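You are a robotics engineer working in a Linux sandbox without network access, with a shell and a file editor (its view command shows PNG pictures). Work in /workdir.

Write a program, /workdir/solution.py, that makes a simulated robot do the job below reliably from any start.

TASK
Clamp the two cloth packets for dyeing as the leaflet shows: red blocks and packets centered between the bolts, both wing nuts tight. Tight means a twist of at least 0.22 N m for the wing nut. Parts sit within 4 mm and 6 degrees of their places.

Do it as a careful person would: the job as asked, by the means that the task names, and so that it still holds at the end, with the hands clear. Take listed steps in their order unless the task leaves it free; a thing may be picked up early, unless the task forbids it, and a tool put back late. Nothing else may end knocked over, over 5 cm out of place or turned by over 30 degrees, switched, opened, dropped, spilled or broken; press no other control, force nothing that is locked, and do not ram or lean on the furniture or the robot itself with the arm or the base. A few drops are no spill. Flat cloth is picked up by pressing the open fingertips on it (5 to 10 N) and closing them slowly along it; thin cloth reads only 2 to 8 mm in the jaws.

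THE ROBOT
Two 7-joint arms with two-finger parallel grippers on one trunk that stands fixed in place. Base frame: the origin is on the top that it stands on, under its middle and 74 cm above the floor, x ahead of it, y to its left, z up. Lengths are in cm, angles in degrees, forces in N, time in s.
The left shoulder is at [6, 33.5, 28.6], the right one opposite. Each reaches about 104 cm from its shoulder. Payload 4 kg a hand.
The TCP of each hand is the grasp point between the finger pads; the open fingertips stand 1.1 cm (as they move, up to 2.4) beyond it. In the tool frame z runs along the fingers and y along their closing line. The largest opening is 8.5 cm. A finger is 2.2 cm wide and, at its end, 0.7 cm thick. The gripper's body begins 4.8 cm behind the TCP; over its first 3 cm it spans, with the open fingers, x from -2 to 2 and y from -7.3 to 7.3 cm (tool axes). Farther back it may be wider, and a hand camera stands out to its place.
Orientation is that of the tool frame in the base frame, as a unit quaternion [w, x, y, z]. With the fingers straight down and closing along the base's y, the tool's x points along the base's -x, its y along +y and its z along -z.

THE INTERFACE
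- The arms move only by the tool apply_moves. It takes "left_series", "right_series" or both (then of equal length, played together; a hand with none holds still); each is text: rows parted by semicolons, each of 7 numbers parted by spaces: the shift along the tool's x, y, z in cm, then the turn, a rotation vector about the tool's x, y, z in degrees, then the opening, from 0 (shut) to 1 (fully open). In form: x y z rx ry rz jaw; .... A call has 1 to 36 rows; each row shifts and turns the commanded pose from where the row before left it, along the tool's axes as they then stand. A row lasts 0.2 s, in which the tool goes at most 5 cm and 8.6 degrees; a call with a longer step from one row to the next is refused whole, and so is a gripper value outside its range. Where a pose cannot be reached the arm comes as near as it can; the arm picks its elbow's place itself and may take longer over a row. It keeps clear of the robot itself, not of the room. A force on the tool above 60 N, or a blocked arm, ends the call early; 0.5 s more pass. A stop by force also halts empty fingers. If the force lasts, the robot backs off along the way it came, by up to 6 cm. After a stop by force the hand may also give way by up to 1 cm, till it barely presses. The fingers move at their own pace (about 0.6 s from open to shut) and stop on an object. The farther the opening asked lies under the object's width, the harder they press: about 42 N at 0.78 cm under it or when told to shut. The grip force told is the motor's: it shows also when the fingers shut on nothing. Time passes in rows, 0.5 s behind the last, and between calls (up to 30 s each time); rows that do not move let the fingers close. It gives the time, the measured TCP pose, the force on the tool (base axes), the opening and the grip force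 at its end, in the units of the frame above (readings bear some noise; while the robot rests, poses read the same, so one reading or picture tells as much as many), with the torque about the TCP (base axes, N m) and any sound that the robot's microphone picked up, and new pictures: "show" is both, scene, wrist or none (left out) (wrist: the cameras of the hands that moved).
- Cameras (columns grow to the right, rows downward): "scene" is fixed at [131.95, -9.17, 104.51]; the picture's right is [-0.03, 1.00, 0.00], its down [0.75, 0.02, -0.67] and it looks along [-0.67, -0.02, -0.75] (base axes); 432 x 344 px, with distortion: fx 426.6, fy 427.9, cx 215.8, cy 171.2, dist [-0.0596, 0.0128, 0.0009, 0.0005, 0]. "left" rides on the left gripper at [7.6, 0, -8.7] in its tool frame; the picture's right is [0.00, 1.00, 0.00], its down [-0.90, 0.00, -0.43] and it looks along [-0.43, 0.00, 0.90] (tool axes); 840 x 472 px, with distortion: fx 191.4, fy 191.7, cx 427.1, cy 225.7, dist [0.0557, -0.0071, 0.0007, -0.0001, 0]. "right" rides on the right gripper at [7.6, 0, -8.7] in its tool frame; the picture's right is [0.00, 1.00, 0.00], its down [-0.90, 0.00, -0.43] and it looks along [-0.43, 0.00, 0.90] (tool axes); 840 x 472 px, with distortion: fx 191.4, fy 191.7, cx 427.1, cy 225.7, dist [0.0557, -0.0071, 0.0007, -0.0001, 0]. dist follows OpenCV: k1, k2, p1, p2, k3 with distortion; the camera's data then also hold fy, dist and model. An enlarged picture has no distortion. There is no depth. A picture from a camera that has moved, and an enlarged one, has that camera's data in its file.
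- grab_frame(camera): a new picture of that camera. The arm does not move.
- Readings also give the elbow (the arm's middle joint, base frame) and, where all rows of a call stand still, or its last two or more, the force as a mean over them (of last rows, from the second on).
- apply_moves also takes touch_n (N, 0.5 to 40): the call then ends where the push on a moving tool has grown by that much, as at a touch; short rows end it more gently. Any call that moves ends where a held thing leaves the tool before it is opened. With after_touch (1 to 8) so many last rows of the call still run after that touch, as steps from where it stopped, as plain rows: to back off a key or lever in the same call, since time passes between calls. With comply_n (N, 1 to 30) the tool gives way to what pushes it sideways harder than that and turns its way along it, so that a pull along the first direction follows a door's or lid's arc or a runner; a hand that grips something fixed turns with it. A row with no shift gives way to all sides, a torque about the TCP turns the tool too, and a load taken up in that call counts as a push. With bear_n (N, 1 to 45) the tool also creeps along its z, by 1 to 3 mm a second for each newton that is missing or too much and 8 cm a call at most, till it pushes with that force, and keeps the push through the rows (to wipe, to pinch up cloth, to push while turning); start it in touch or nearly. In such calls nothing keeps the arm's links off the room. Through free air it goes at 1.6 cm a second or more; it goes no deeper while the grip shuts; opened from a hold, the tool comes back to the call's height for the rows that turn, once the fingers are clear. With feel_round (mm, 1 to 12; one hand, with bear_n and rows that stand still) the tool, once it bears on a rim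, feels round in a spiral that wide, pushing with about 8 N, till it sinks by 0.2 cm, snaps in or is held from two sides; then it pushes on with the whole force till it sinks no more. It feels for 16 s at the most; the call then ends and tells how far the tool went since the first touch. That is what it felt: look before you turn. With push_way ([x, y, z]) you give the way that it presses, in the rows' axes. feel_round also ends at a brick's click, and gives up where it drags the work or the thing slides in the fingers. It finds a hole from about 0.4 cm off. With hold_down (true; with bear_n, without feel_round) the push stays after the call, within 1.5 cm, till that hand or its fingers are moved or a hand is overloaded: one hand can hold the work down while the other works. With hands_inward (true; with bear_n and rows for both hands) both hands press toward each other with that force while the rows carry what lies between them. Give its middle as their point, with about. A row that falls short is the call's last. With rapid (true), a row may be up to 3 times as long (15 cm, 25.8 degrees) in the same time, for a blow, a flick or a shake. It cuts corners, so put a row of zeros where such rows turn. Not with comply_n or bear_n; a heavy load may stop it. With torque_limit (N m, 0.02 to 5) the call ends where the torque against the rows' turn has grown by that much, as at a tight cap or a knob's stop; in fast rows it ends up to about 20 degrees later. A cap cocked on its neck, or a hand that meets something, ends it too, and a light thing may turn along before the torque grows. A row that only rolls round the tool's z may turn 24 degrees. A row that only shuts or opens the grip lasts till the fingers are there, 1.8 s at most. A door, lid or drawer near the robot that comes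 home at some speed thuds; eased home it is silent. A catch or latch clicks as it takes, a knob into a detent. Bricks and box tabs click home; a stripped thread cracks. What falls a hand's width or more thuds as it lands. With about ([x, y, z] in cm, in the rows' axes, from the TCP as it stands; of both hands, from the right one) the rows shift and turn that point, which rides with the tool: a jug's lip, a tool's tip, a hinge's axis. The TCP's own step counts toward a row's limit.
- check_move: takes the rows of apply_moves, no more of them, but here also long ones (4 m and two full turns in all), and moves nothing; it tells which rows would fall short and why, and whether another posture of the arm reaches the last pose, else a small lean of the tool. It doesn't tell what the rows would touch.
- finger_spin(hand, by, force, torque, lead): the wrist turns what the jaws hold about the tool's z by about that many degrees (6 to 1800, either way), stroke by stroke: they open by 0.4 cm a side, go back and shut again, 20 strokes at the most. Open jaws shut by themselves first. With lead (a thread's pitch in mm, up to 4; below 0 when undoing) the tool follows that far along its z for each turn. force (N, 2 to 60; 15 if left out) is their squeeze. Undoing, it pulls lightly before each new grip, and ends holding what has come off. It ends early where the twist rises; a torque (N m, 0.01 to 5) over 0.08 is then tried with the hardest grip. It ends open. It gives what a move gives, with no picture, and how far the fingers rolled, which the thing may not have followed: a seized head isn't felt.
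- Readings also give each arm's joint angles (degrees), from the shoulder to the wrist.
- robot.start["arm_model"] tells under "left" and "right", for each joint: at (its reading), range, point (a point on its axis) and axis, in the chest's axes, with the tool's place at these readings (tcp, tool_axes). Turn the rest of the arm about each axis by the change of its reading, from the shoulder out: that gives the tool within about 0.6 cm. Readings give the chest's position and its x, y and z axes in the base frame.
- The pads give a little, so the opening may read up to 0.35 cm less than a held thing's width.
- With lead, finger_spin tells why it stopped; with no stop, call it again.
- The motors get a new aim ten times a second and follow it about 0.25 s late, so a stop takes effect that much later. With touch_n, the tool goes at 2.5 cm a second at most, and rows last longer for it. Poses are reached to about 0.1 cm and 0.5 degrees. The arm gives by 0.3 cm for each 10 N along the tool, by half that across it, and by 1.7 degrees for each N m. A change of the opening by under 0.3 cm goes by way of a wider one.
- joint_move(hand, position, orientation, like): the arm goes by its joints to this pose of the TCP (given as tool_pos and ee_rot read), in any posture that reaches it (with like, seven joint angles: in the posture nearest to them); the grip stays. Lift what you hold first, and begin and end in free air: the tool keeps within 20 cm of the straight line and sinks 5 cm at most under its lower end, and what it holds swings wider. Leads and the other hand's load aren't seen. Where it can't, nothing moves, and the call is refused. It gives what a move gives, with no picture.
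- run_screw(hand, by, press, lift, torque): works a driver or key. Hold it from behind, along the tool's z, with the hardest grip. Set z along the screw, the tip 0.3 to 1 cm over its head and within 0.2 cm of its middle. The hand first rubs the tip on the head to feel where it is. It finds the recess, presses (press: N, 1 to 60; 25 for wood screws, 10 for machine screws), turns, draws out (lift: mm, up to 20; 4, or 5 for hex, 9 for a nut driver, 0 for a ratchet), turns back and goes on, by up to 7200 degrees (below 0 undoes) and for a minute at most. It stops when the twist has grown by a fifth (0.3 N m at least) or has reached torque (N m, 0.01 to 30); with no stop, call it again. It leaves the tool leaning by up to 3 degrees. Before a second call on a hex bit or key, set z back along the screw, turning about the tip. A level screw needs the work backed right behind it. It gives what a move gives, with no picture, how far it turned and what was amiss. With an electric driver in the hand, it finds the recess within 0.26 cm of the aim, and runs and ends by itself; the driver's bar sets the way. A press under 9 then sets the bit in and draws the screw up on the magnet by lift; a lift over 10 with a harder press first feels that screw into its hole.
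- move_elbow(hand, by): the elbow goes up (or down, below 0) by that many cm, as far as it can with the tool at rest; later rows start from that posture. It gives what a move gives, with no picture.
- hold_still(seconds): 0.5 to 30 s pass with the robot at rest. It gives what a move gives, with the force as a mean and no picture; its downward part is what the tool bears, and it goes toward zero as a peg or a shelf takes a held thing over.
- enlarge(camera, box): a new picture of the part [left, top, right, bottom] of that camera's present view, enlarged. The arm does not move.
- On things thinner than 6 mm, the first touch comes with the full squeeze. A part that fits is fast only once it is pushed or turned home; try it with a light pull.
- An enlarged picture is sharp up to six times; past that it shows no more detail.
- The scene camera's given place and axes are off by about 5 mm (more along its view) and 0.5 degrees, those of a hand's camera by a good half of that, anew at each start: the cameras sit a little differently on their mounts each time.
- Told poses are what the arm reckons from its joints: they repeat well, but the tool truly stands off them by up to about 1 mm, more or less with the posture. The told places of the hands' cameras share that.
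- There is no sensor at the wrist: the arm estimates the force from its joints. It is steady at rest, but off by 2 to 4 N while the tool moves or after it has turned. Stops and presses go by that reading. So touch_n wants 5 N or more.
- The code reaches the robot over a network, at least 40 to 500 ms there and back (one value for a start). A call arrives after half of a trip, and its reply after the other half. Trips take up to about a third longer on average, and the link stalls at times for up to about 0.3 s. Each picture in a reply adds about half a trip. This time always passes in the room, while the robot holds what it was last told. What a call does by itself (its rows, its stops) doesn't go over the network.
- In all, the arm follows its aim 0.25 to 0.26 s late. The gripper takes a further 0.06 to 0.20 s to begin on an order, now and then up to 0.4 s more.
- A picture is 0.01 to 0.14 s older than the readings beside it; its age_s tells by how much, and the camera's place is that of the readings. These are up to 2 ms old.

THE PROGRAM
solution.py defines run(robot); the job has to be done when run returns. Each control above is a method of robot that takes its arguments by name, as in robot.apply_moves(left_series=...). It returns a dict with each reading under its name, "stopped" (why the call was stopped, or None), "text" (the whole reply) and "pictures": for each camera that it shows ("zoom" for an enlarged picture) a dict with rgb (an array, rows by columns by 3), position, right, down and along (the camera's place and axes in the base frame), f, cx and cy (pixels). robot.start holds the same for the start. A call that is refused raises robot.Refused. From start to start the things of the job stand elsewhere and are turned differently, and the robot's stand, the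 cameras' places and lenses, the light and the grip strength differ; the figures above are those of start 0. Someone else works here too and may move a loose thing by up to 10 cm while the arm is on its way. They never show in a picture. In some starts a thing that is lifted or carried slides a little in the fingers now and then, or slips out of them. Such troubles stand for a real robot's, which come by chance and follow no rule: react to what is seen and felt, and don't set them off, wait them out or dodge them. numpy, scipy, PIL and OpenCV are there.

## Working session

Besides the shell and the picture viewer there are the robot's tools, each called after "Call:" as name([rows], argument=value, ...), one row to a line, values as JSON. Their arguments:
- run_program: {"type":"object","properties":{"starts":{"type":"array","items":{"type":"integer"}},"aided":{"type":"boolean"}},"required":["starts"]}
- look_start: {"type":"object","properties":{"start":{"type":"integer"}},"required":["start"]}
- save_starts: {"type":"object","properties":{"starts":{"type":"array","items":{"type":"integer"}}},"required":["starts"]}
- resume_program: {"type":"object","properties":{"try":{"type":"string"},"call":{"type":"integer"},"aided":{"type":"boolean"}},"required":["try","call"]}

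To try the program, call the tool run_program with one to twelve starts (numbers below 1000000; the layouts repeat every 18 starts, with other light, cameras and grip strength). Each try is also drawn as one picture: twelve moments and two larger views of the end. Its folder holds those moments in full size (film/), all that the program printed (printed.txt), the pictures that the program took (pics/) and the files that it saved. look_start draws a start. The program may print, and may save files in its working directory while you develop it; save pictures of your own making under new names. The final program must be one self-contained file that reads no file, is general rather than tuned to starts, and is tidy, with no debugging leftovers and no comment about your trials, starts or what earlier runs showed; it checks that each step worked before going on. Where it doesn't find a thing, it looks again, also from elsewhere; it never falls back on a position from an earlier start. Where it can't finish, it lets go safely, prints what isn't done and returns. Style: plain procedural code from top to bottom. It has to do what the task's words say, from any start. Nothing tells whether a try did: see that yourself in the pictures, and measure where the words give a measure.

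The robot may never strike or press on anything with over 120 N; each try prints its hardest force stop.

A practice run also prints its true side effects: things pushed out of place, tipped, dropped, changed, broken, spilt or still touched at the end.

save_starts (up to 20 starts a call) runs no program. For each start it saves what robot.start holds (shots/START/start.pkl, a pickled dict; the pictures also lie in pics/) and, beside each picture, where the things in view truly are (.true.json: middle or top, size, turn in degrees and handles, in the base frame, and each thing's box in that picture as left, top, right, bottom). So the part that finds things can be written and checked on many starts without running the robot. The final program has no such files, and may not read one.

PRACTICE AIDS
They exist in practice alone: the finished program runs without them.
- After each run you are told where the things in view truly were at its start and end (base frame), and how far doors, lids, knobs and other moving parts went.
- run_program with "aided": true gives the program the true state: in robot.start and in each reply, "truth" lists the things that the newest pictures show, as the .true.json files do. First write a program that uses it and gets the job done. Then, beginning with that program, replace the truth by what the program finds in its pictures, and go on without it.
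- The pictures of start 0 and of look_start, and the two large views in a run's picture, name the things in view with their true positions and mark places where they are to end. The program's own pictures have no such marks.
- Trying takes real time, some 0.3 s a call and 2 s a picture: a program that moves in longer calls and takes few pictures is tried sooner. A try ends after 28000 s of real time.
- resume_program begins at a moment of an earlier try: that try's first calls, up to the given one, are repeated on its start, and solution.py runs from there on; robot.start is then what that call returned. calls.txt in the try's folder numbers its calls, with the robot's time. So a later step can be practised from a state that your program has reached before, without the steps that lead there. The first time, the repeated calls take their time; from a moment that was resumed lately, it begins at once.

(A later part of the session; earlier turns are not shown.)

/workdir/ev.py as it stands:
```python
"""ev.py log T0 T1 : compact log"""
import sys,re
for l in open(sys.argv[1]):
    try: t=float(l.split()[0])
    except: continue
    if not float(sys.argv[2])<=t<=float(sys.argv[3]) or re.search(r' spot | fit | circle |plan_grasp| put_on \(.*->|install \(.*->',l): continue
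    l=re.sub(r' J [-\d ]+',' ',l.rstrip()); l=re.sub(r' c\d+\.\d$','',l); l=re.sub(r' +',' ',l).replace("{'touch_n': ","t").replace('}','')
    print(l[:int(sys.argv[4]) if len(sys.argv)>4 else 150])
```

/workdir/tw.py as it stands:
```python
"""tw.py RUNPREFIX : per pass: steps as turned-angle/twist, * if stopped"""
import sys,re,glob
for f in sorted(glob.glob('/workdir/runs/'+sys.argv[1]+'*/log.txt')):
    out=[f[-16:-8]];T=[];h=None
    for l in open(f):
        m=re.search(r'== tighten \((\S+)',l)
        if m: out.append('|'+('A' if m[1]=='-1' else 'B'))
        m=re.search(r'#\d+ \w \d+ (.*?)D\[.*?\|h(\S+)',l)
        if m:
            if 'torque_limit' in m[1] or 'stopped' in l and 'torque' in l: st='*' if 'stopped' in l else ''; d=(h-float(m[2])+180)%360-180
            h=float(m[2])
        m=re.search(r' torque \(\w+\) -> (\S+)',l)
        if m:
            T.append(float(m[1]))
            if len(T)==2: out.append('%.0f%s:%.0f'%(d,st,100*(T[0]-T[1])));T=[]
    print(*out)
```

Call:
run_program(starts=[412,413,414,415,416,417,420,421,427,424,429,431])

```text
start 412: the program ran to its end; ended at 1046 s after 506 calls; force stops 0; side effects: none; picture: runs/041_start412/film.png
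truly, at the start (base frame, cm): resist block middle [76.0, -21.6, 1.8], turned 135.0 degrees; cloth packet middle [66.8, -36.4, 1.9], turned 138.0 degrees; cloth packet middle [72.8, -30.4, 1.9], turned 131.0 degrees; resist block middle [82.4, -27.2, 1.8], turned 135.0 degrees; clamp bar middle [61.9, -4.7, 1.9], turned -56.0 degrees; steel washer middle [48.4, 6.0, 2.0], turned 135.0 degrees; steel washer middle [42.8, 0.4, 2.0], turned 135.0 degrees; wing nut middle [42.8, 11.7, 2.2], turned 155.0 degrees; wing nut middle [37.1, 6.0, 2.2], turned 175.0 degrees; clamp leaflet middle [41.3, -43.0, 13.3], turned 132.0 degrees; clamp base middle [54.1, -16.6, 6.4], turned 135.0 degrees; project board middle [56.9, -13.8, 1.0], turned 135.0 degrees
truly, at the end (base frame, cm): resist block middle [54.2, -16.7, 3.9], turned 73.0 degrees; cloth packet middle [54.2, -16.6, 5.4], turned 133.0 degrees; cloth packet middle [54.3, -16.6, 7.0], turned 133.0 degrees; resist block middle [54.2, -16.6, 8.4], turned 43.0 degrees; clamp bar middle [54.2, -16.5, 9.9], turned -47.0 degrees; steel washer middle [59.6, -22.4, 10.8], turned 100.0 degrees; steel washer middle [48.7, -10.7, 10.8], turned 111.0 degrees; wing nut middle [59.7, -22.5, 11.9], turned 128.0 degrees; wing nut middle [48.7, -10.8, 11.9], turned -85.0 degrees; clamp leaflet middle [41.3, -43.0, 13.3], turned 132.0 degrees; clamp base middle [54.2, -16.6, 6.4], turned 133.0 degrees
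1033 Done: the packets are clamped and both wing nuts are tight.

start 413: the program ran to its end; ended at 882 s after 480 calls; force stops 0; side effects: none; picture: runs/041_start413/film.png
truly, at the start (base frame, cm): resist block middle [38.5, -23.0, 1.8], turned 45.0 degrees; cloth packet middle [23.0, -15.6, 1.9], turned 47.0 degrees; cloth packet middle [29.7, -19.8, 1.9], turned 41.0 degrees; resist block middle [32.9, -29.4, 1.8], turned 45.0 degrees; clamp bar middle [53.0, -10.6, 1.9], turned 47.0 degrees; steel washer middle [66.1, 4.6, 2.0], turned 45.0 degrees; steel washer middle [60.5, 10.2, 2.0], turned 45.0 degrees; wing nut middle [71.8, 10.2, 2.2], turned 65.0 degrees; wing nut middle [67.1, 14.5, 2.2], turned 65.0 degrees; clamp leaflet middle [31.2, 23.1, 13.3], turned 46.0 degrees; clamp base middle [43.5, -1.1, 6.4], turned 45.0 degrees; project board middle [46.3, -3.9, 1.0], turned 45.0 degrees; yellow t-shirt middle [74.1, 49.0, 3.2], its own corners (two of the hem, then the upper outer ends) [[80.0, 43.8, 0.1], [74.3, 48.3, 0.1], [77.6, 59.5, 0.1], [72.5, 39.7, 0.1]], the middle of its top edge [69.8, 56.5, 0.5], 20% lying open
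truly, at the end (base frame, cm): resist block middle [43.5, -0.9, 3.9], turned 74.0 degrees; cloth packet middle [43.5, -0.9, 5.4], turned 45.0 degrees; cloth packet middle [43.6, -0.9, 7.0], turned 45.0 degrees; resist block middle [43.5, -0.8, 8.4], turned 90.0 degrees; clamp bar middle [43.5, -0.8, 9.9], turned 44.0 degrees; steel washer middle [49.2, 4.8, 10.8], turned 132.0 degrees; steel washer middle [37.8, -6.5, 10.8], turned 129.0 degrees; wing nut middle [49.1, 4.7, 11.9], turned 42.0 degrees; wing nut middle [37.8, -6.6, 11.9], turned 62.0 degrees; clamp leaflet middle [31.2, 23.1, 13.3], turned 46.0 degrees; yellow t-shirt middle [74.1, 49.0, 3.2], its own corners (two of the hem, then the upper outer ends) [[80.0, 43.8, 0.1], [74.3, 48.3, 0.1], [77.6, 59.5, 0.1], [72.5, 39.7, 0.1]], the middle of its top edge [69.8, 56.5, 0.5], 20% lying open; yarn cake middle [47.7, 72.5, 3.0], turned 18.0 degrees
871 Done: the packets are clamped and both wing nuts are tight.

start 414: the program ran to its end; ended at 972 s after 463 calls; force stops 0; side effects: none; picture: runs/041_start414/film.png
truly, at the start (base frame, cm): resist block middle [38.5, -23.0, 1.8], turned 45.0 degrees; cloth packet middle [23.7, -13.8, 1.9], turned 48.0 degrees; cloth packet middle [30.5, -20.9, 1.9], turned -136.0 degrees; resist block middle [32.9, -29.4, 1.8], turned 45.0 degrees; clamp bar middle [57.4, -10.9, 1.9], turned 46.0 degrees; steel washer middle [66.1, 4.6, 2.0], turned 45.0 degrees; steel washer middle [60.5, 10.2, 2.0], turned 45.0 degrees; wing nut middle [71.8, 10.2, 2.2], turned 65.0 degrees; wing nut middle [66.1, 14.5, 2.2], turned -179.0 degrees; clamp leaflet middle [24.6, 17.9, 13.3], turned 42.0 degrees; clamp base middle [43.5, -1.1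, 6.4], turned 45.0 degrees; project board middle [46.3, -3.9, 1.0], turned 45.0 degrees
truly, at the end (base frame, cm): resist block middle [43.6, -1.1, 3.9], turned 74.0 degrees; cloth packet middle [43.6, -1.0, 5.4], turned 44.0 degrees; cloth packet middle [43.7, -1.1, 7.0], turned -136.0 degrees; resist block middle [43.8, -0.9, 8.4], turned 74.0 degrees; clamp bar middle [43.7, -1.1, 9.9], turned 44.0 degrees; steel washer middle [37.9, -6.6, 10.8], turned 128.0 degrees; steel washer middle [49.4, 4.4, 10.8], turned 129.0 degrees; wing nut middle [49.4, 4.5, 11.9], turned 38.0 degrees; wing nut middle [37.9, -6.6, 11.9], turned -141.0 degrees; yellow t-shirt middle [74.1, 49.0, 3.2], its own corners (two of the hem, then the upper outer ends) [[80.0, 43.8, 0.1], [74.3, 48.3, 0.1], [77.6, 59.5, 0.1], [72.5, 39.7, 0.1]], the middle of its top edge [69.8, 56.5, 0.5], 20% lying open; yarn cake middle [47.7, 72.5, 3.0], turned 18.0 degrees; clamp leaflet middle [24.6, 17.9, 13.3], turned 42.0 degrees
960 Done: the packets are clamped and both wing nuts are tight.

start 415: the program ran to its end; ended at 962 s after 465 calls; force stops 0; side effects: none; picture: runs/041_start415/film.png
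truly, at the start (base frame, cm): resist block middle [42.1, -19.5, 1.8], turned 45.0 degrees; cloth packet middle [27.2, -10.3, 1.9], turned 48.0 degrees; cloth packet middle [33.2, -16.3, 1.9], turned 41.0 degrees; resist block middle [36.4, -25.8, 1.8], turned 45.0 degrees; clamp bar middle [57.5, -11.3, 1.9], turned -122.0 degrees; steel washer middle [69.7, 8.1, 2.0], turned 45.0 degrees; steel washer middle [64.0, 13.8, 2.0], turned 45.0 degrees; wing nut middle [75.3, 13.8, 2.2], turned 65.0 degrees; wing nut middle [69.7, 19.4, 2.2], turned 85.0 degrees; clamp leaflet middle [22.8, 17.7, 13.3], turned 37.0 degrees; clamp base middle [47.0, 2.5, 6.4], turned 45.0 degrees; project board middle [49.9, -0.4, 1.0], turned 45.0 degrees
truly, at the end (base frame, cm): resist block middle [47.2, 2.6, 8.4], turned 85.0 degrees; cloth packet middle [47.2, 2.5, 5.4], turned 44.0 degrees; cloth packet middle [47.2, 2.7, 7.0], turned 45.0 degrees; resist block middle [47.2, 2.6, 3.9], turned 74.0 degrees; clamp bar middle [47.2, 2.5, 9.9], turned -136.0 degrees; steel washer middle [41.5, -3.0, 10.8], turned 39.0 degrees; steel washer middle [53.0, 8.1, 10.8], turned 60.0 degrees; wing nut middle [41.4, -3.1, 11.9], turned 46.0 degrees; wing nut middle [52.9, 8.1, 11.9], turned 46.0 degrees; yellow t-shirt middle [77.6, 52.6, 3.2], its own corners (two of the hem, then the upper outer ends) [[83.5, 47.3, 0.1], [77.8, 51.8, 0.1], [81.1, 63.0, 0.1], [76.1, 43.3, 0.1]], the middle of its top edge [73.3, 60.1, 0.5], 20% lying open; yarn cake middle [51.3, 76.0, 3.0], turned 18.0 degrees
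56 Trying again: the block is no longer where it was
950 Done: the packets are clamped and both wing nuts are tight.

start 416: the program ran to its end; ended at 1348 s after 665 calls; force stops 0; side effects: none; picture: runs/041_start416/film.png
truly, at the start (base frame, cm): resist block middle [62.8, -22.0, 1.8], turned -12.0 degrees; cloth packet middle [46.5, -28.0, 1.9], turned 93.0 degrees; cloth packet middle [55.0, -28.0, 1.9], turned 86.0 degrees; resist block middle [65.4, -30.5, 1.8], turned 161.0 degrees; clamp bar middle [67.2, -4.2, 1.9], turned -125.0 degrees; steel washer middle [63.5, 15.0, 2.0], turned 90.0 degrees; steel washer middle [55.5, 15.0, 2.0], turned 90.0 degrees; wing nut middle [63.5, 23.0, 2.2], turned 110.0 degrees; wing nut middle [55.5, 23.0, 2.2], turned 130.0 degrees; clamp leaflet middle [24.5, -14.1, 13.3], turned 98.0 degrees; clamp base middle [51.5, -5.0, 6.4], turned 90.0 degrees; project board middle [55.5, -5.0, 1.0], turned 90.0 degrees
truly, at the end (base frame, cm): resist block middle [51.3, -5.0, 3.9], turned 61.0 degrees; cloth packet middle [51.5, -5.0, 5.4], turned 89.0 degrees; cloth packet middle [51.5, -4.9, 7.0], turned 89.0 degrees; resist block middle [51.5, -4.9, 8.4], turned -109.0 degrees; clamp bar middle [51.4, -4.9, 9.9], turned -91.0 degrees; steel washer middle [51.3, -12.9, 10.8], turned 42.0 degrees; steel washer middle [51.5, 3.1, 10.8], turned 133.0 degrees; wing nut middle [51.6, 3.0, 11.9], turned -149.0 degrees; wing nut middle [51.4, -13.0, 11.9], turned 72.0 degrees; yellow t-shirt middle [37.7, 52.1, 3.2], its own corners (two of the hem, then the upper outer ends) [[45.6, 52.6, 0.1], [38.4, 51.7, 0.1], [32.7, 61.9, 0.1], [43.2, 44.4, 0.1]], the middle of its top edge [29.3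, 54.3, 0.5], 20% lying open
343 Trying again: the nut has shifted in the fingers
348 Trying again: a move was stopped: stopped in row 7 (left hand): the held thing left the tool; the commanded pose is now the 
380 Trying again: a move was stopped: stopped in row 6 (left hand): the held thing left the tool; the commanded pose is now the 
538 Trying again: the fingers did not close well on the fallen nut
548 Trying again: the fallen nut is no longer where it was
559 Trying again: the fallen nut is no longer where it was
570 Trying again: the fallen nut is no longer where it was
579 Trying again: the fallen nut is no longer where it was
639 Trying again: a move fell short
676 Trying again: a move fell short
703 Trying again: the fingers did not close well on the fallen nut
734 Trying again: a move fell short
1336 Done: the packets are clamped and both wing nuts are tight.

start 417: the program ran to its end; ended at 902 s after 487 calls; force stops 0; side effects: none; picture: runs/041_start417/film.png
truly, at the start (base frame, cm): resist block middle [59.2, -27.2, 1.8], turned 105.0 degrees; cloth packet middle [41.5, -33.0, 1.9], turned 93.0 degrees; cloth packet middle [50.0, -33.0, 1.9], turned 86.0 degrees; resist block middle [59.0, -37.5, 1.8], turned 90.0 degrees; clamp bar middle [58.4, -4.8, 1.9], turned -80.0 degrees; steel washer middle [58.5, 10.0, 2.0], turned 90.0 degrees; steel washer middle [50.5, 10.0, 2.0], turned 90.0 degrees; wing nut middle [58.8, 16.3, 2.2], turned -139.0 degrees; wing nut middle [50.5, 18.0, 2.2], turned 130.0 degrees; clamp leaflet middle [18.7, 1.2, 13.3], turned 89.0 degrees; clamp base middle [46.5, -10.0, 6.4], turned 90.0 degrees; project board middle [50.5, -10.0, 1.0], turned 90.0 degrees; yellow t-shirt middle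 [32.7, 47.1, 3.2], its own corners (two of the hem, then the upper outer ends) [[40.6, 47.6, 0.1], [33.4, 46.7, 0.1], [27.7, 56.9, 0.1], [38.2, 39.4, 0.1]], the middle of its top edge [24.3, 49.3, 0.5], 20% lying open
truly, at the end (base frame, cm): resist block middle [46.4, -10.0, 3.9], turned -168.0 degrees; cloth packet middle [46.4, -9.9, 5.4], turned -92.0 degrees; cloth packet middle [46.4, -9.9, 7.0], turned 88.0 degrees; resist block middle [46.4, -9.9, 8.4], turned 178.0 degrees; clamp bar middle [46.4, -9.8, 9.9], turned -93.0 degrees; steel washer middle [46.0, -17.9, 10.8], turned 112.0 degrees; steel washer middle [46.7, -1.9, 10.8], turned 122.0 degrees; wing nut middle [46.0, -18.0, 11.9], turned -120.0 degrees; wing nut middle [46.7, -2.0, 11.9], turned 104.0 degrees; yellow t-shirt middle [32.7, 47.1, 3.2], its own corners (two of the hem, then the upper outer ends) [[40.6, 47.6, 0.1], [33.4, 46.7, 0.1], [27.7, 56.9, 0.1], [38.2, 39.4, 0.1]], the middle of its top edge [24.3, 49.3, 0.5], 20% lying open
892 Done: the packets are clamped and both wing nuts are tight.

start 420: the program ran to its end; ended at 878 s after 467 calls; force stops 0; side effects: none; picture: runs/041_start420/film.png
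truly, at the start (base frame, cm): resist block middle [42.1, -19.4, 1.8], turned 45.0 degrees; cloth packet middle [27.2, -10.3, 1.9], turned 48.0 degrees; cloth packet middle [33.2, -16.3, 1.9], turned 41.0 degrees; resist block middle [35.7, -24.8, 1.8], turned 163.0 degrees; clamp bar middle [60.7, -3.3, 1.9], turned 7.0 degrees; steel washer middle [69.7, 8.1, 2.0], turned 45.0 degrees; steel washer middle [64.0, 13.8, 2.0], turned 45.0 degrees; wing nut middle [75.3, 13.8, 2.2], turned 65.0 degrees; wing nut middle [69.7, 19.4, 2.2], turned 85.0 degrees; yarn cake middle [51.3, 76.0, 3.0], turned 18.0 degrees; project board middle [49.9, -0.4, 1.0], turned 45.0 degrees; clamp base middle [47.0, 2.5, 6.4], turned 45.0 degrees; ribbon reel middle [58.0, 84.9, 1.1], turned -113.0 degrees
truly, at the end (base frame, cm): resist block middle [47.1, 2.6, 3.9], turned 74.0 degrees; cloth packet middle [47.2, 2.6, 5.4], turned 44.0 degrees; cloth packet middle [47.3, 2.6, 7.0], turned 44.0 degrees; resist block middle [47.3, 2.7, 8.4], turned -168.0 degrees; clamp bar middle [47.2, 2.6, 9.9], turned 44.0 degrees; steel washer middle [41.4, -3.0, 10.8], turned 41.0 degrees; steel washer middle [52.9, 8.1, 10.8], turned 68.0 degrees; wing nut middle [41.3, -3.0, 11.9], turned 65.0 degrees; wing nut middle [52.8, 8.1, 11.9], turned 58.0 degrees; clamp leaflet middle [26.9, 22.6, 13.3], turned 44.0 degrees; yellow t-shirt middle [77.6, 52.6, 3.2], its own corners (two of the hem, then the upper outer ends) [[83.5, 47.3, 0.1], [77.8, 51.8, 0.1], [81.1, 63.0, 0.1], [76.1, 43.3, 0.1]], the middle of its top edge [73.3, 60.1, 0.5], 20% lying open
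866 Done: the packets are clamped and both wing nuts are tight.

start 421: the program ran to its end; ended at 886 s after 494 calls; force stops 0; side effects: none; picture: runs/041_start421/film.png
truly, at the start (base frame, cm): resist block middle [63.5, -24.0, 1.8], turned 90.0 degrees; cloth packet middle [46.5, -28.0, 1.9], turned 93.0 degrees; cloth packet middle [55.0, -28.0, 1.9], turned 86.0 degrees; resist block middle [64.9, -31.3, 1.8], turned -72.0 degrees; clamp bar middle [60.6, -4.2, 1.9], turned -88.0 degrees; steel washer middle [63.5, 15.0, 2.0], turned 90.0 degrees; steel washer middle [55.5, 15.0, 2.0], turned 90.0 degrees; wing nut middle [62.7, 22.2, 2.2], turned 78.0 degrees; wing nut middle [56.7, 21.5, 2.2], turned 38.0 degrees; clamp leaflet middle [22.9, 1.4, 13.3], turned 85.0 degrees; clamp base middle [51.5, -5.0, 6.4], turned 90.0 degrees; project board middle [55.5, -5.0, 1.0], turned 90.0 degrees; yellow t-shirt middle [37.7, 52.1, 3.2], its own corners (two of the hem, then the upper outer ends) [[45.6, 52.5, 0.1], [38.4, 51.7, 0.1], [32.8, 61.9, 0.1], [43.2, 44.4, 0.1]], the middle of its top edge [29.3, 54.3, 0.5], 20% lying open
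truly, at the end (base frame, cm): cloth packet middle [51.8, -4.9, 5.4], turned 89.0 degrees; cloth packet middle [51.7, -4.8, 7.0], turned 89.0 degrees; resist block middle [51.8, -4.7, 8.4], turned 16.0 degrees; clamp bar middle [51.8, -4.8, 9.9], turned -91.0 degrees; steel washer middle [51.6, -12.8, 10.8], turned 42.0 degrees; steel washer middle [51.9, 3.2, 10.8], turned 131.0 degrees; wing nut middle [51.6, -12.9, 11.9], turned 54.0 degrees; wing nut middle [51.9, 3.1, 11.9], turned 30.0 degrees; yellow t-shirt middle [37.7, 52.1, 3.2], its own corners (two of the hem, then the upper outer ends) [[45.6, 52.5, 0.1], [38.4, 51.7, 0.1], [32.8, 61.9, 0.1], [43.2, 44.4, 0.1]], the middle of its top edge [29.3, 54.3, 0.5], 20% lying open
875 Done: the packets are clamped and both wing nuts are tight.

start 427: the program ran to its end; ended at 935 s after 495 calls; force stops 0; side effects: none; picture: runs/041_start427/film.png
truly, at the start (base frame, cm): resist block middle [42.1, -19.4, 1.8], turned 45.0 degrees; cloth packet middle [27.2, -10.3, 1.9], turned 48.0 degrees; cloth packet middle [33.2, -16.3, 1.9], turned 41.0 degrees; resist block middle [35.9, -27.2, 1.8], turned -11.0 degrees; clamp bar middle [55.3, -12.4, 1.9], turned 22.0 degrees; steel washer middle [69.7, 8.1, 2.0], turned 45.0 degrees; steel washer middle [64.0, 13.8, 2.0], turned 45.0 degrees; wing nut middle [76.0, 14.5, 2.2], turned -100.0 degrees; wing nut middle [69.7, 19.4, 2.2], turned 85.0 degrees; clamp leaflet middle [27.7, 19.1, 13.3], turned 46.0 degrees; clamp base middle [47.0, 2.5, 6.4], turned 45.0 degrees; project board middle [49.9, -0.4, 1.0], turned 45.0 degrees
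truly, at the end (base frame, cm): resist block middle [47.1, 2.7, 3.9], turned 95.0 degrees; cloth packet middle [47.2, 2.6, 5.4], turned 44.0 degrees; cloth packet middle [47.2, 2.7, 7.0], turned 43.0 degrees; resist block middle [47.2, 2.7, 8.4], turned 18.0 degrees; clamp bar middle [47.2, 2.6, 9.9], turned 43.0 degrees; steel washer middle [41.3, -2.9, 10.8], turned 44.0 degrees; steel washer middle [52.9, 8.1, 10.8], turned 59.0 degrees; wing nut middle [41.2, -2.9, 11.9], turned -132.0 degrees; wing nut middle [52.8, 8.1, 11.9], turned 54.0 degrees; clamp leaflet middle [27.7, 19.1, 13.3], turned 46.0 degrees; yellow t-shirt middle [77.6, 52.6, 3.2], its own corners (two of the hem, then the upper outer ends) [[83.5, 47.3, 0.1], [77.8, 51.8, 0.1], [81.1, 63.0, 0.1], [76.1, 43.3, 0.1]], the middle of its top edge [73.3, 60.1, 0.5], 20% lying open
55 Trying again: the block is no longer where it was
924 Done: the packets are clamped and both wing nuts are tight.

start 424: the program ran to its end; ended at 979 s after 462 calls; force stops 0; side effects: none; picture: runs/041_start424/film.png
truly, at the start (base frame, cm): resist block middle [63.5, -24.0, 1.8], turned 90.0 degrees; cloth packet middle [45.4, -27.3, 1.9], turned -75.0 degrees; cloth packet middle [55.0, -28.0, 1.9], turned 86.0 degrees; resist block middle [64.0, -32.5, 1.8], turned 90.0 degrees; clamp bar middle [71.2, -6.5, 1.9], turned -94.0 degrees; steel washer middle [63.5, 15.0, 2.0], turned 90.0 degrees; steel washer middle [55.5, 15.0, 2.0], turned 90.0 degrees; wing nut middle [63.5, 23.0, 2.2], turned 110.0 degrees; wing nut middle [55.5, 23.0, 2.2], turned 130.0 degrees; clamp base middle [51.5, -5.0, 6.4], turned 90.0 degrees; project board middle [55.5, -5.0, 1.0], turned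 90.0 degrees; clamp leaflet middle [25.3, 1.8, 13.3], turned 94.0 degrees; yellow t-shirt middle [37.7, 52.1, 3.2], its own corners (two of the hem, then the upper outer ends) [[45.6, 52.6, 0.1], [38.4, 51.7, 0.1], [32.7, 61.9, 0.1], [43.2, 44.4, 0.1]], the middle of its top edge [29.3, 54.3, 0.5], 20% lying open
truly, at the end (base frame, cm): resist block middle [51.4, -4.9, 3.9], turned 163.0 degrees; cloth packet middle [51.4, -4.9, 5.4], turned 88.0 degrees; cloth packet middle [51.4, -4.8, 7.0], turned 88.0 degrees; resist block middle [51.5, -4.9, 8.4], turned 178.0 degrees; clamp bar middle [51.4, -4.9, 9.9], turned -92.0 degrees; steel washer middle [51.1, -12.9, 10.8], turned 42.0 degrees; steel washer middle [51.6, 3.1, 10.8], turned 134.0 degrees; wing nut middle [51.1, -12.9, 11.9], turned -107.0 degrees; wing nut middle [51.6, 3.1, 11.9], turned -145.0 degrees; yellow t-shirt middle [37.7, 52.1, 3.2], its own corners (two of the hem, then the upper outer ends) [[45.6, 52.6, 0.1], [38.4, 51.7, 0.1], [32.7, 61.9, 0.1], [43.2, 44.4, 0.1]], the middle of its top edge [29.3, 54.3, 0.5], 20% lying open
967 Done: the packets are clamped and both wing nuts are tight.

start 429: the program ran to its end; ended at 834 s after 459 calls; force stops 0; side effects: none; picture: runs/041_start429/film.png
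truly, at the start (base frame, cm): resist block middle [42.1, -19.5, 1.8], turned 45.0 degrees; cloth packet middle [27.2, -10.3, 1.9], turned 48.0 degrees; cloth packet middle [34.6, -16.0, 1.9], turned -137.0 degrees; resist block middle [36.4, -25.8, 1.8], turned 45.0 degrees; clamp bar middle [62.6, -7.7, 1.9], turned 28.0 degrees; steel washer middle [69.7, 8.1, 2.0], turned 45.0 degrees; steel washer middle [64.0, 13.8, 2.0], turned 45.0 degrees; wing nut middle [75.3, 13.8, 2.2], turned 65.0 degrees; wing nut middle [69.7, 19.4, 2.2], turned 85.0 degrees; clamp leaflet middle [27.6, 23.1, 13.3], turned 56.0 degrees; clamp base middle [47.0, 2.5, 6.4], turned 45.0 degrees; project board middle [49.9, -0.4, 1.0], turned 45.0 degrees
truly, at the end (base frame, cm): resist block middle [47.1, 2.6, 3.9], turned 74.0 degrees; cloth packet middle [47.1, 2.6, 5.4], turned 44.0 degrees; cloth packet middle [47.1, 2.6, 7.0], turned -136.0 degrees; resist block middle [47.2, 2.6, 8.4], turned 74.0 degrees; clamp bar middle [47.1, 2.5, 9.9], turned 44.0 degrees; steel washer middle [41.4, -3.0, 10.8], turned 42.0 degrees; steel washer middle [52.9, 8.1, 10.8], turned 62.0 degrees; wing nut middle [41.3, -3.0, 11.9], turned 67.0 degrees; wing nut middle [52.8, 8.1, 11.9], turned 48.0 degrees; clamp leaflet middle [27.6, 23.1, 13.3], turned 56.0 degrees; yellow t-shirt middle [77.6, 52.6, 3.2], its own corners (two of the hem, then the upper outer ends) [[83.5, 47.3, 0.1], [77.8, 51.8, 0.1], [81.1, 63.0, 0.1], [76.1, 43.3, 0.1]], the middle of its top edge [73.3, 60.1, 0.5], 20% lying open; yarn cake middle [51.3, 76.0, 3.0], turned 18.0 degrees
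822 Done: the packets are clamped and both wing nuts are tight.

start 431: the program ran to its end; ended at 960 s after 479 calls; force stops 0; side effects: none; picture: runs/041_start431/film.png
truly, at the start (base frame, cm): resist block middle [38.5, -23.0, 1.8], turned 45.0 degrees; cloth packet middle [23.0, -15.6, 1.9], turned 47.0 degrees; cloth packet middle [29.7, -19.8, 1.9], turned 41.0 degrees; resist block middle [32.9, -29.4, 1.8], turned 45.0 degrees; clamp bar middle [53.0, -10.6, 1.9], turned 47.0 degrees; steel washer middle [66.1, 4.6, 2.0], turned 45.0 degrees; steel washer middle [60.5, 10.2, 2.0], turned 45.0 degrees; wing nut middle [71.8, 10.2, 2.2], turned 65.0 degrees; wing nut middle [67.1, 14.5, 2.2], turned 65.0 degrees; clamp leaflet middle [31.2, 23.1, 13.3], turned 46.0 degrees; clamp base middle [43.5, -1.1, 6.4], turned 45.0 degrees; project board middle [46.3, -3.9, 1.0], turned 45.0 degrees
truly, at the end (base frame, cm): resist block middle [43.7, -1.0, 3.9], turned 74.0 degrees; cloth packet middle [43.6, -1.0, 5.4], turned 44.0 degrees; cloth packet middle [43.7, -1.0, 7.0], turned 43.0 degrees; resist block middle [43.8, -0.9, 8.4], turned 74.0 degrees; clamp bar middle [43.7, -1.0, 9.9], turned 44.0 degrees; steel washer middle [37.9, -6.6, 10.8], turned 128.0 degrees; steel washer middle [49.5, 4.4, 10.8], turned 129.0 degrees; wing nut middle [49.4, 4.4, 11.9], turned 47.0 degrees; wing nut middle [37.8, -6.6, 11.9], turned 43.0 degrees; clamp leaflet middle [31.2, 23.1, 13.3], turned 46.0 degrees; yellow t-shirt middle [74.1, 49.0, 3.2], its own corners (two of the hem, then the upper outer ends) [[80.0, 43.8, 0.1], [74.3, 48.3, 0.1], [77.6, 59.5, 0.1], [72.5, 39.7, 0.1]], the middle of its top edge [69.8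, 56.5, 0.5], 20% lying open; yarn cake middle [47.7, 72.5, 3.0], turned 18.0 degrees
948 Done: the packets are clamped and both wing nuts are tight.
```

```bash
cd /workdir && python3 tw.py 041 | tail -30; python3 leaf.py 041 4 | tail -14; python3 ev.py runs/041_start416/log.txt 325 400 220
```

```text
start412 |A 15:0 35:2 10:0 |B 15:2 35:10 35:3 35:6 |A 15:-1 35:-1 35:-2 35:-1 |B 15:1 34:3 34:18 19:21 14:35 |A 14:51 |B 7*:36
start413 |A 15:2 35:-1 10:1 |B 15:5 35:-2 35:-7 35:-1 |A 15:1 35:0 35:0 35:7 |B 15:8 34:9 34:33 19:62 |A 14:51
start414 |A 15:-1 35:0 10:5 |B 15:-2 35:3 35:-4 35:4 |A 15:2 35:-7 35:0 35:-3 |B 15:7 35:3 34:13 34:43 |A 14:36 19:72
start415 |A 15:-4 35:-1 10:-1 |B 15:4 35:1 35:-5 35:7 |A 15:-8 35:6 35:-11 35:0 |B 15:3 35:7 35:15 20:29 14:47 |A 14:31 19:47
start416 |A 15:-2 35:1 10:1 |B 15:-3 35:6 35:-1 35:7 |A 15:8 35:-1 35:-1 35:-1 |B 15:3 35:2 35:12 34:41 |A 14:48 |B 6*:21 9:55
start417 |A 15:-1 35:-1 10:-2 |B 15:-3 35:-2 35:-1 35:4 |A 15:0 35:-1 35:2 35:4 |B 15:1 35:19 19:17 19:26 19:40 9:51 |A 13:44
start420 |A 15:23 20:-8 25:5 |B 15:0 35:2 35:-6 35:0 |A 15:-4 35:-8 35:22 20:3 15:-15 |B 15:3 35:11 35:18 20:60 |A 14:54
start421 |A 15:5 35:0 10:-3 |B 15:-1 35:3 35:3 35:-1 |A 15:1 35:0 35:1 35:1 |B 15:3 35:6 35:29 19:39 14:42 |A 14:39 20:56 |B 13:65
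start424 |A 15:-1 35:11 10:1 |B 15:2 35:7 35:4 35:2 |A 15:0 35:4 35:3 35:-19 |B 15:4 35:3 34:30 19:25 14:53 |A 14:63
start427 |A 15:24 20:10 25:-1 |B 15:3 35:7 35:24 20:5 15:6 |A 15:3 35:3 35:3 35:-4 |B 14:7 34:-4 34:27 19:64 |A 14:34 19:47
start429 |A 15:-1 35:-2 10:-12 |B 15:-10 35:-11 35:1 35:2 |A 15:5 35:6 35:4 35:4 |B 15:2 35:17 20:20 19:29 19:58 |A 14:55
start431 |A 15:2 35:-2 10:-5 |B 15:-3 35:5 35:-1 35:0 |A 15:3 35:1 35:0 35:5 |B 15:1 34:6 34:22 19:55 |A 14:38 19:55
041_start412 16 7.4 at 17 right #29 76.04 -21.59 3.44 0.2 [9.0, 73.0, -1.0, 29.0]
041_start413 17 9.3 at 74 left #284 47.56 8.88 5.93 35.0 [-2.0, 42.0, -31.0, 131.0]
041_start414 0 9.2 at 74 left #258 47.41 8.83 5.89 35.2 [3.0, 41.0, -25.0, 132.0]
041_start415 1 7.6 at 21 left #204 75.39 13.74 3.67 0.1 [15.0, 76.0, -6.0, 21.0]
041_start416 2 9.0 at 15 right #102 67.19 -4.01 4.27 0.2 [23.0, 66.0, -8.0, 45.0]
041_start417 3 8.6 at 11 left #254 46.13 -17.81 14.00 0.4 [72.0, 65.0, 65.0, 51.0]
041_start420 6 7.2 at 19 left #210 75.23 13.65 3.73 0.2 [15.0, 76.0, -4.0, 22.0]
041_start421 7 8.7 at 16 right #116 55.51 15.01 3.62 0.2 [47.0, 68.0, 11.0, 40.0]
041_start424 10 9.7 at 15 left #228 51.44 -12.98 14.19 0.2 [26.0, 67.0, -64.0, 49.0]
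041_start427 13 8.4 at 22 left #218 75.89 14.30 3.81 5.9 [19.0, 74.0, 9.0, 26.0]
041_start429 15 7.1 at 19 left #201 75.31 13.66 3.78 0.2 [14.0, 76.0, -12.0, 22.0]
041_start431 17 8.8 at 74 left #356 47.65 8.73 5.89 35.4 [7.0, 40.0, -19.0, 132.0]
 327.1 #156 l 12 D[55.36 22.98 7.10|h-71.8 t0.1] w 3.16 F [-0.3, -0.8, 0.6] Tz -0.05 
 327.1 measure (view157 nut [55.48 23.06 1.10|h-49.5 t0.0]) -> [55.49 23.05 1.10|h-54.3 t0.0] 
 327.1 still_there (left nut [55.48 23.06 1.10|h-49.5 t0.0]) -> True 
 328.8 #158 l 1 D[55.41 23.05 7.21|h-71.7 t0.2] w 3.2 F [-0.3, -0.7, -0.3] Tz -0.03 
 331.4 #159 l 9 t8 D[55.38 23.01 3.67|h-71.7 t0.3] w 3.16 F [0.0, -0.4, 1.9] Tz 0.02 
 333.1 #160 l 2 D[55.39 23.02 3.71|h-72.2 t0.1] w 1.44 F [0.0, -0.3, 2.0] Tz -0.02 
 334.5 #161 l 3 t10 D[55.41 23.10 4.56|h-72.2 t0.2] w 1.44 F [-0.1, 1.4, -0.3] Tz -0.04 
 335.9 #162 l 2 D[55.43 23.04 7.52|h-72.2 t0.2] w 1.44 F [1.0, 0.5, -1.4] Tz -0.07 
 335.9 pick (left nut [55.48 23.06 1.10|h-49.5 t0.0] view155) -> D[-0.00 0.00 2.61|h-22.5 t0.0] 
 335.9 == put_on (left nut 11.65 1)
 342.9 #163 l 31 D[51.66 -1.31 15.59|h91.1 t0.3] w 1.44 F [0.1, 1.1, -0.4] Tz 0.02 
 342.9 measure_held (view164 nut [51.66 -1.32 12.98|h113.6 t0.3]) -> None cm 
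 342.9 !! Trying again: the nut has shifted in the fingers
 342.9 == let_go ()
 342.9 == set_down (left)
 344.7 #165 l 1 D[51.69 -1.25 17.94|h91.1 t0.3] w 1.44 F [-0.3, 1.9, -0.7] Tz -0.14 
 344.7 free_place (left) -> [62.50 -2.48 1.10|h113.6 t0.0] 
 347.9 #168 l 9 D[62.53 -2.50 18.29|h91.1 t0.4] w 0.0 F [0.3, 0.9, -0.4] Tz 0.16 stopped in row 7 (left hand): the held thing left the tool; the commanded pose is now the measured one ['heard: thud']
 347.9 !! Trying again: a move was stopped: stopped in row 7 (left hand): the held thing left the tool; the commanded pose is now the measured one
 347.9 == let_go ()
 349.6 #169 l 2 D[62.47 -2.43 17.93|h91.1 t0.2] w 1.48 F [0.0, 1.1, 0.3] Tz 0.03 
 350.6 #170 l 1 D[62.46 -2.43 17.93|h91.1 t0.2] w 1.48 F [0.2, 1.2, 0.4] Tz 0.02 
 350.6 let_go () -> None 
 355.1 #171 l 18 D[45.15 7.33 17.68|h-33.9 t0.2] w 1.48 F [1.3, 0.2, -1.2] Tz 0.14 
 355.1 measure (view172 nut [51.52 3.02 11.65|h89.9 t0.0] 0.90) -> None 
 357.9 #173 l 7 D[46.45 -4.86 17.75|h-0.3 t0.4] w 1.48 F [1.0, -0.1, -0.8] Tz 0.07 
 357.9 fix_base (view174) -> True [51.51 -4.96 1.10|h90.3 t0.0] 
 357.9 find_on_clamp (left nut 11.65 1) -> None 
 362.5 #176 l 7 D[56.12 -0.01 17.64|h-33.8 t0.5] w 1.48 F [0.1, -1.4, -1.1] Tz 0.18 
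 362.5 measure (view177 fallen nut [61.68 -4.49 1.10|h0.0 t0.0]) -> [62.56 -4.98 1.10|h-109.2 t0.0] 
 367.0 #178 l 15 D[62.38 -5.28 6.82|h-109.2 t11.8] w 5.48 F [-0.4, 1.5, 1.1] Tz -0.09 
 367.0 still_there (left fallen nut [62.56 -4.98 1.10|h-109.2 t0.0]) -> True 
 370.3 #180 l 9 t8 D[62.30 -5.23 3.43|h-109.3 t11.8] w 5.48 F [0.2, 0.3, 0.0] Tz -0.1 
 371.9 #181 l 2 D[62.32 -5.27 3.56|h-109.1 t11.7] w 3.92 F [1.8, 1.7, 2.5] Tz -0.02 
 373.4 #182 l 3 t10 D[62.26 -5.24 4.30|h-109.1 t11.8] w 3.92 F [0.4, -0.6, -0.2] Tz 0.03 
 374.6 #183 l 2 D[62.27 -5.26 7.22|h-109.3 t11.9] w 3.92 F [0.1, -0.1, 0.0] Tz 0.01 
 374.6 pick (left fallen nut [62.56 -4.98 1.10|h-109.2 t0.0] view177) -> D[0.16 0.00 2.48|h0.0 t12.0] 
 376.2 #184 l 4 D[62.27 -5.24 18.05|h-109.3 t11.8] w 3.92 F [0.1, -2.0, -1.2] Tz -0.06 
 376.2 free_place (left) -> [62.51 -3.96 1.10|h-109.2 t0.0] 
 379.5 #187 l 6 D[62.51 -2.22 18.01|h-89.0 t0.4] w 0.0 F [0.3, -2.3, -0.8] Tz 0.0 stopped in row 6 (left hand): the held thing left the tool; the commanded pose is now the measured one ['heard: thud']
 379.5 !! Trying again: a move was stopped: stopped in row 6 (left hand): the held thing left the tool; the commanded pose is now the measured one
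 379.5 == let_go ()
 381.1 #188 l 2 D[62.51 -2.23 18.03|h-89.0 t0.4] w 1.48 F [0.3, -2.2, -0.9] Tz -0.02 
 382.2 #189 l 1 D[62.51 -2.23 18.03|h-89.0 t0.4] w 1.48 F [0.2, -2.2, -1.0] Tz -0.03 
 382.2 let_go () -> None 
 386.8 #191 l 12 D[55.82 24.20 17.90|h-10.7 t0.5] w 1.48 F [0.4, -3.1, -1.3] Tz 0.17 
 386.8 measure (view192 fallen nut [63.48 23.11 1.10|h0.0 t0.0]) -> None 
 386.8 measure (view192 nut [63.48 23.11 1.10|h0.0 t0.0]) -> [63.50 23.07 1.10|h-69.6 t0.0] 
 391.2 #193 l 14 D[63.34 22.95 7.07|h-91.9 t0.5] w 3.2 F [-0.1, -1.9, -1.0] Tz 0.08 
 391.2 measure (view194 nut [63.50 23.07 1.10|h-69.6 t0.0]) -> [63.49 23.03 1.10|h-74.2 t0.0] 
 391.2 still_there (left nut [63.50 23.07 1.10|h-69.6 t0.0]) -> True 
 392.9 #195 l 1 D[63.51 23.09 7.21|h-91.9 t0.5] w 3.2 F [-0.5, -2.2, -1.3] Tz 0.04 
 395.5 #196 l 9 t8 D[63.50 23.08 3.71|h-91.9 t0.5] w 3.2 F [-0.3, 0.5, 1.6] Tz -0.08 
 397.0 #197 l 2 D[63.49 23.09 3.69|h-91.9 t0.5] w 1.44 F [0.1, -0.1, 1.4] Tz -0.05 
 398.4 #198 l 3 t10 D[63.49 23.07 4.60|h-91.9 t0.5] w 1.44 F [0.5, 0.3, -0.1] Tz 0.01 
 399.6 #199 l 2 D[63.56 23.12 7.57|h-91.9 t0.5] w 1.44 F [2.1, 1.4, -1.3] Tz -0.14 
 399.6 pick (left nut [63.50 23.07 1.10|h-69.6 t0.0] view192) -> D[0.01 0.00 2.59|h-22.5 t0.0] 
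 399.6 == put_on (left nut 11.65 1)
```

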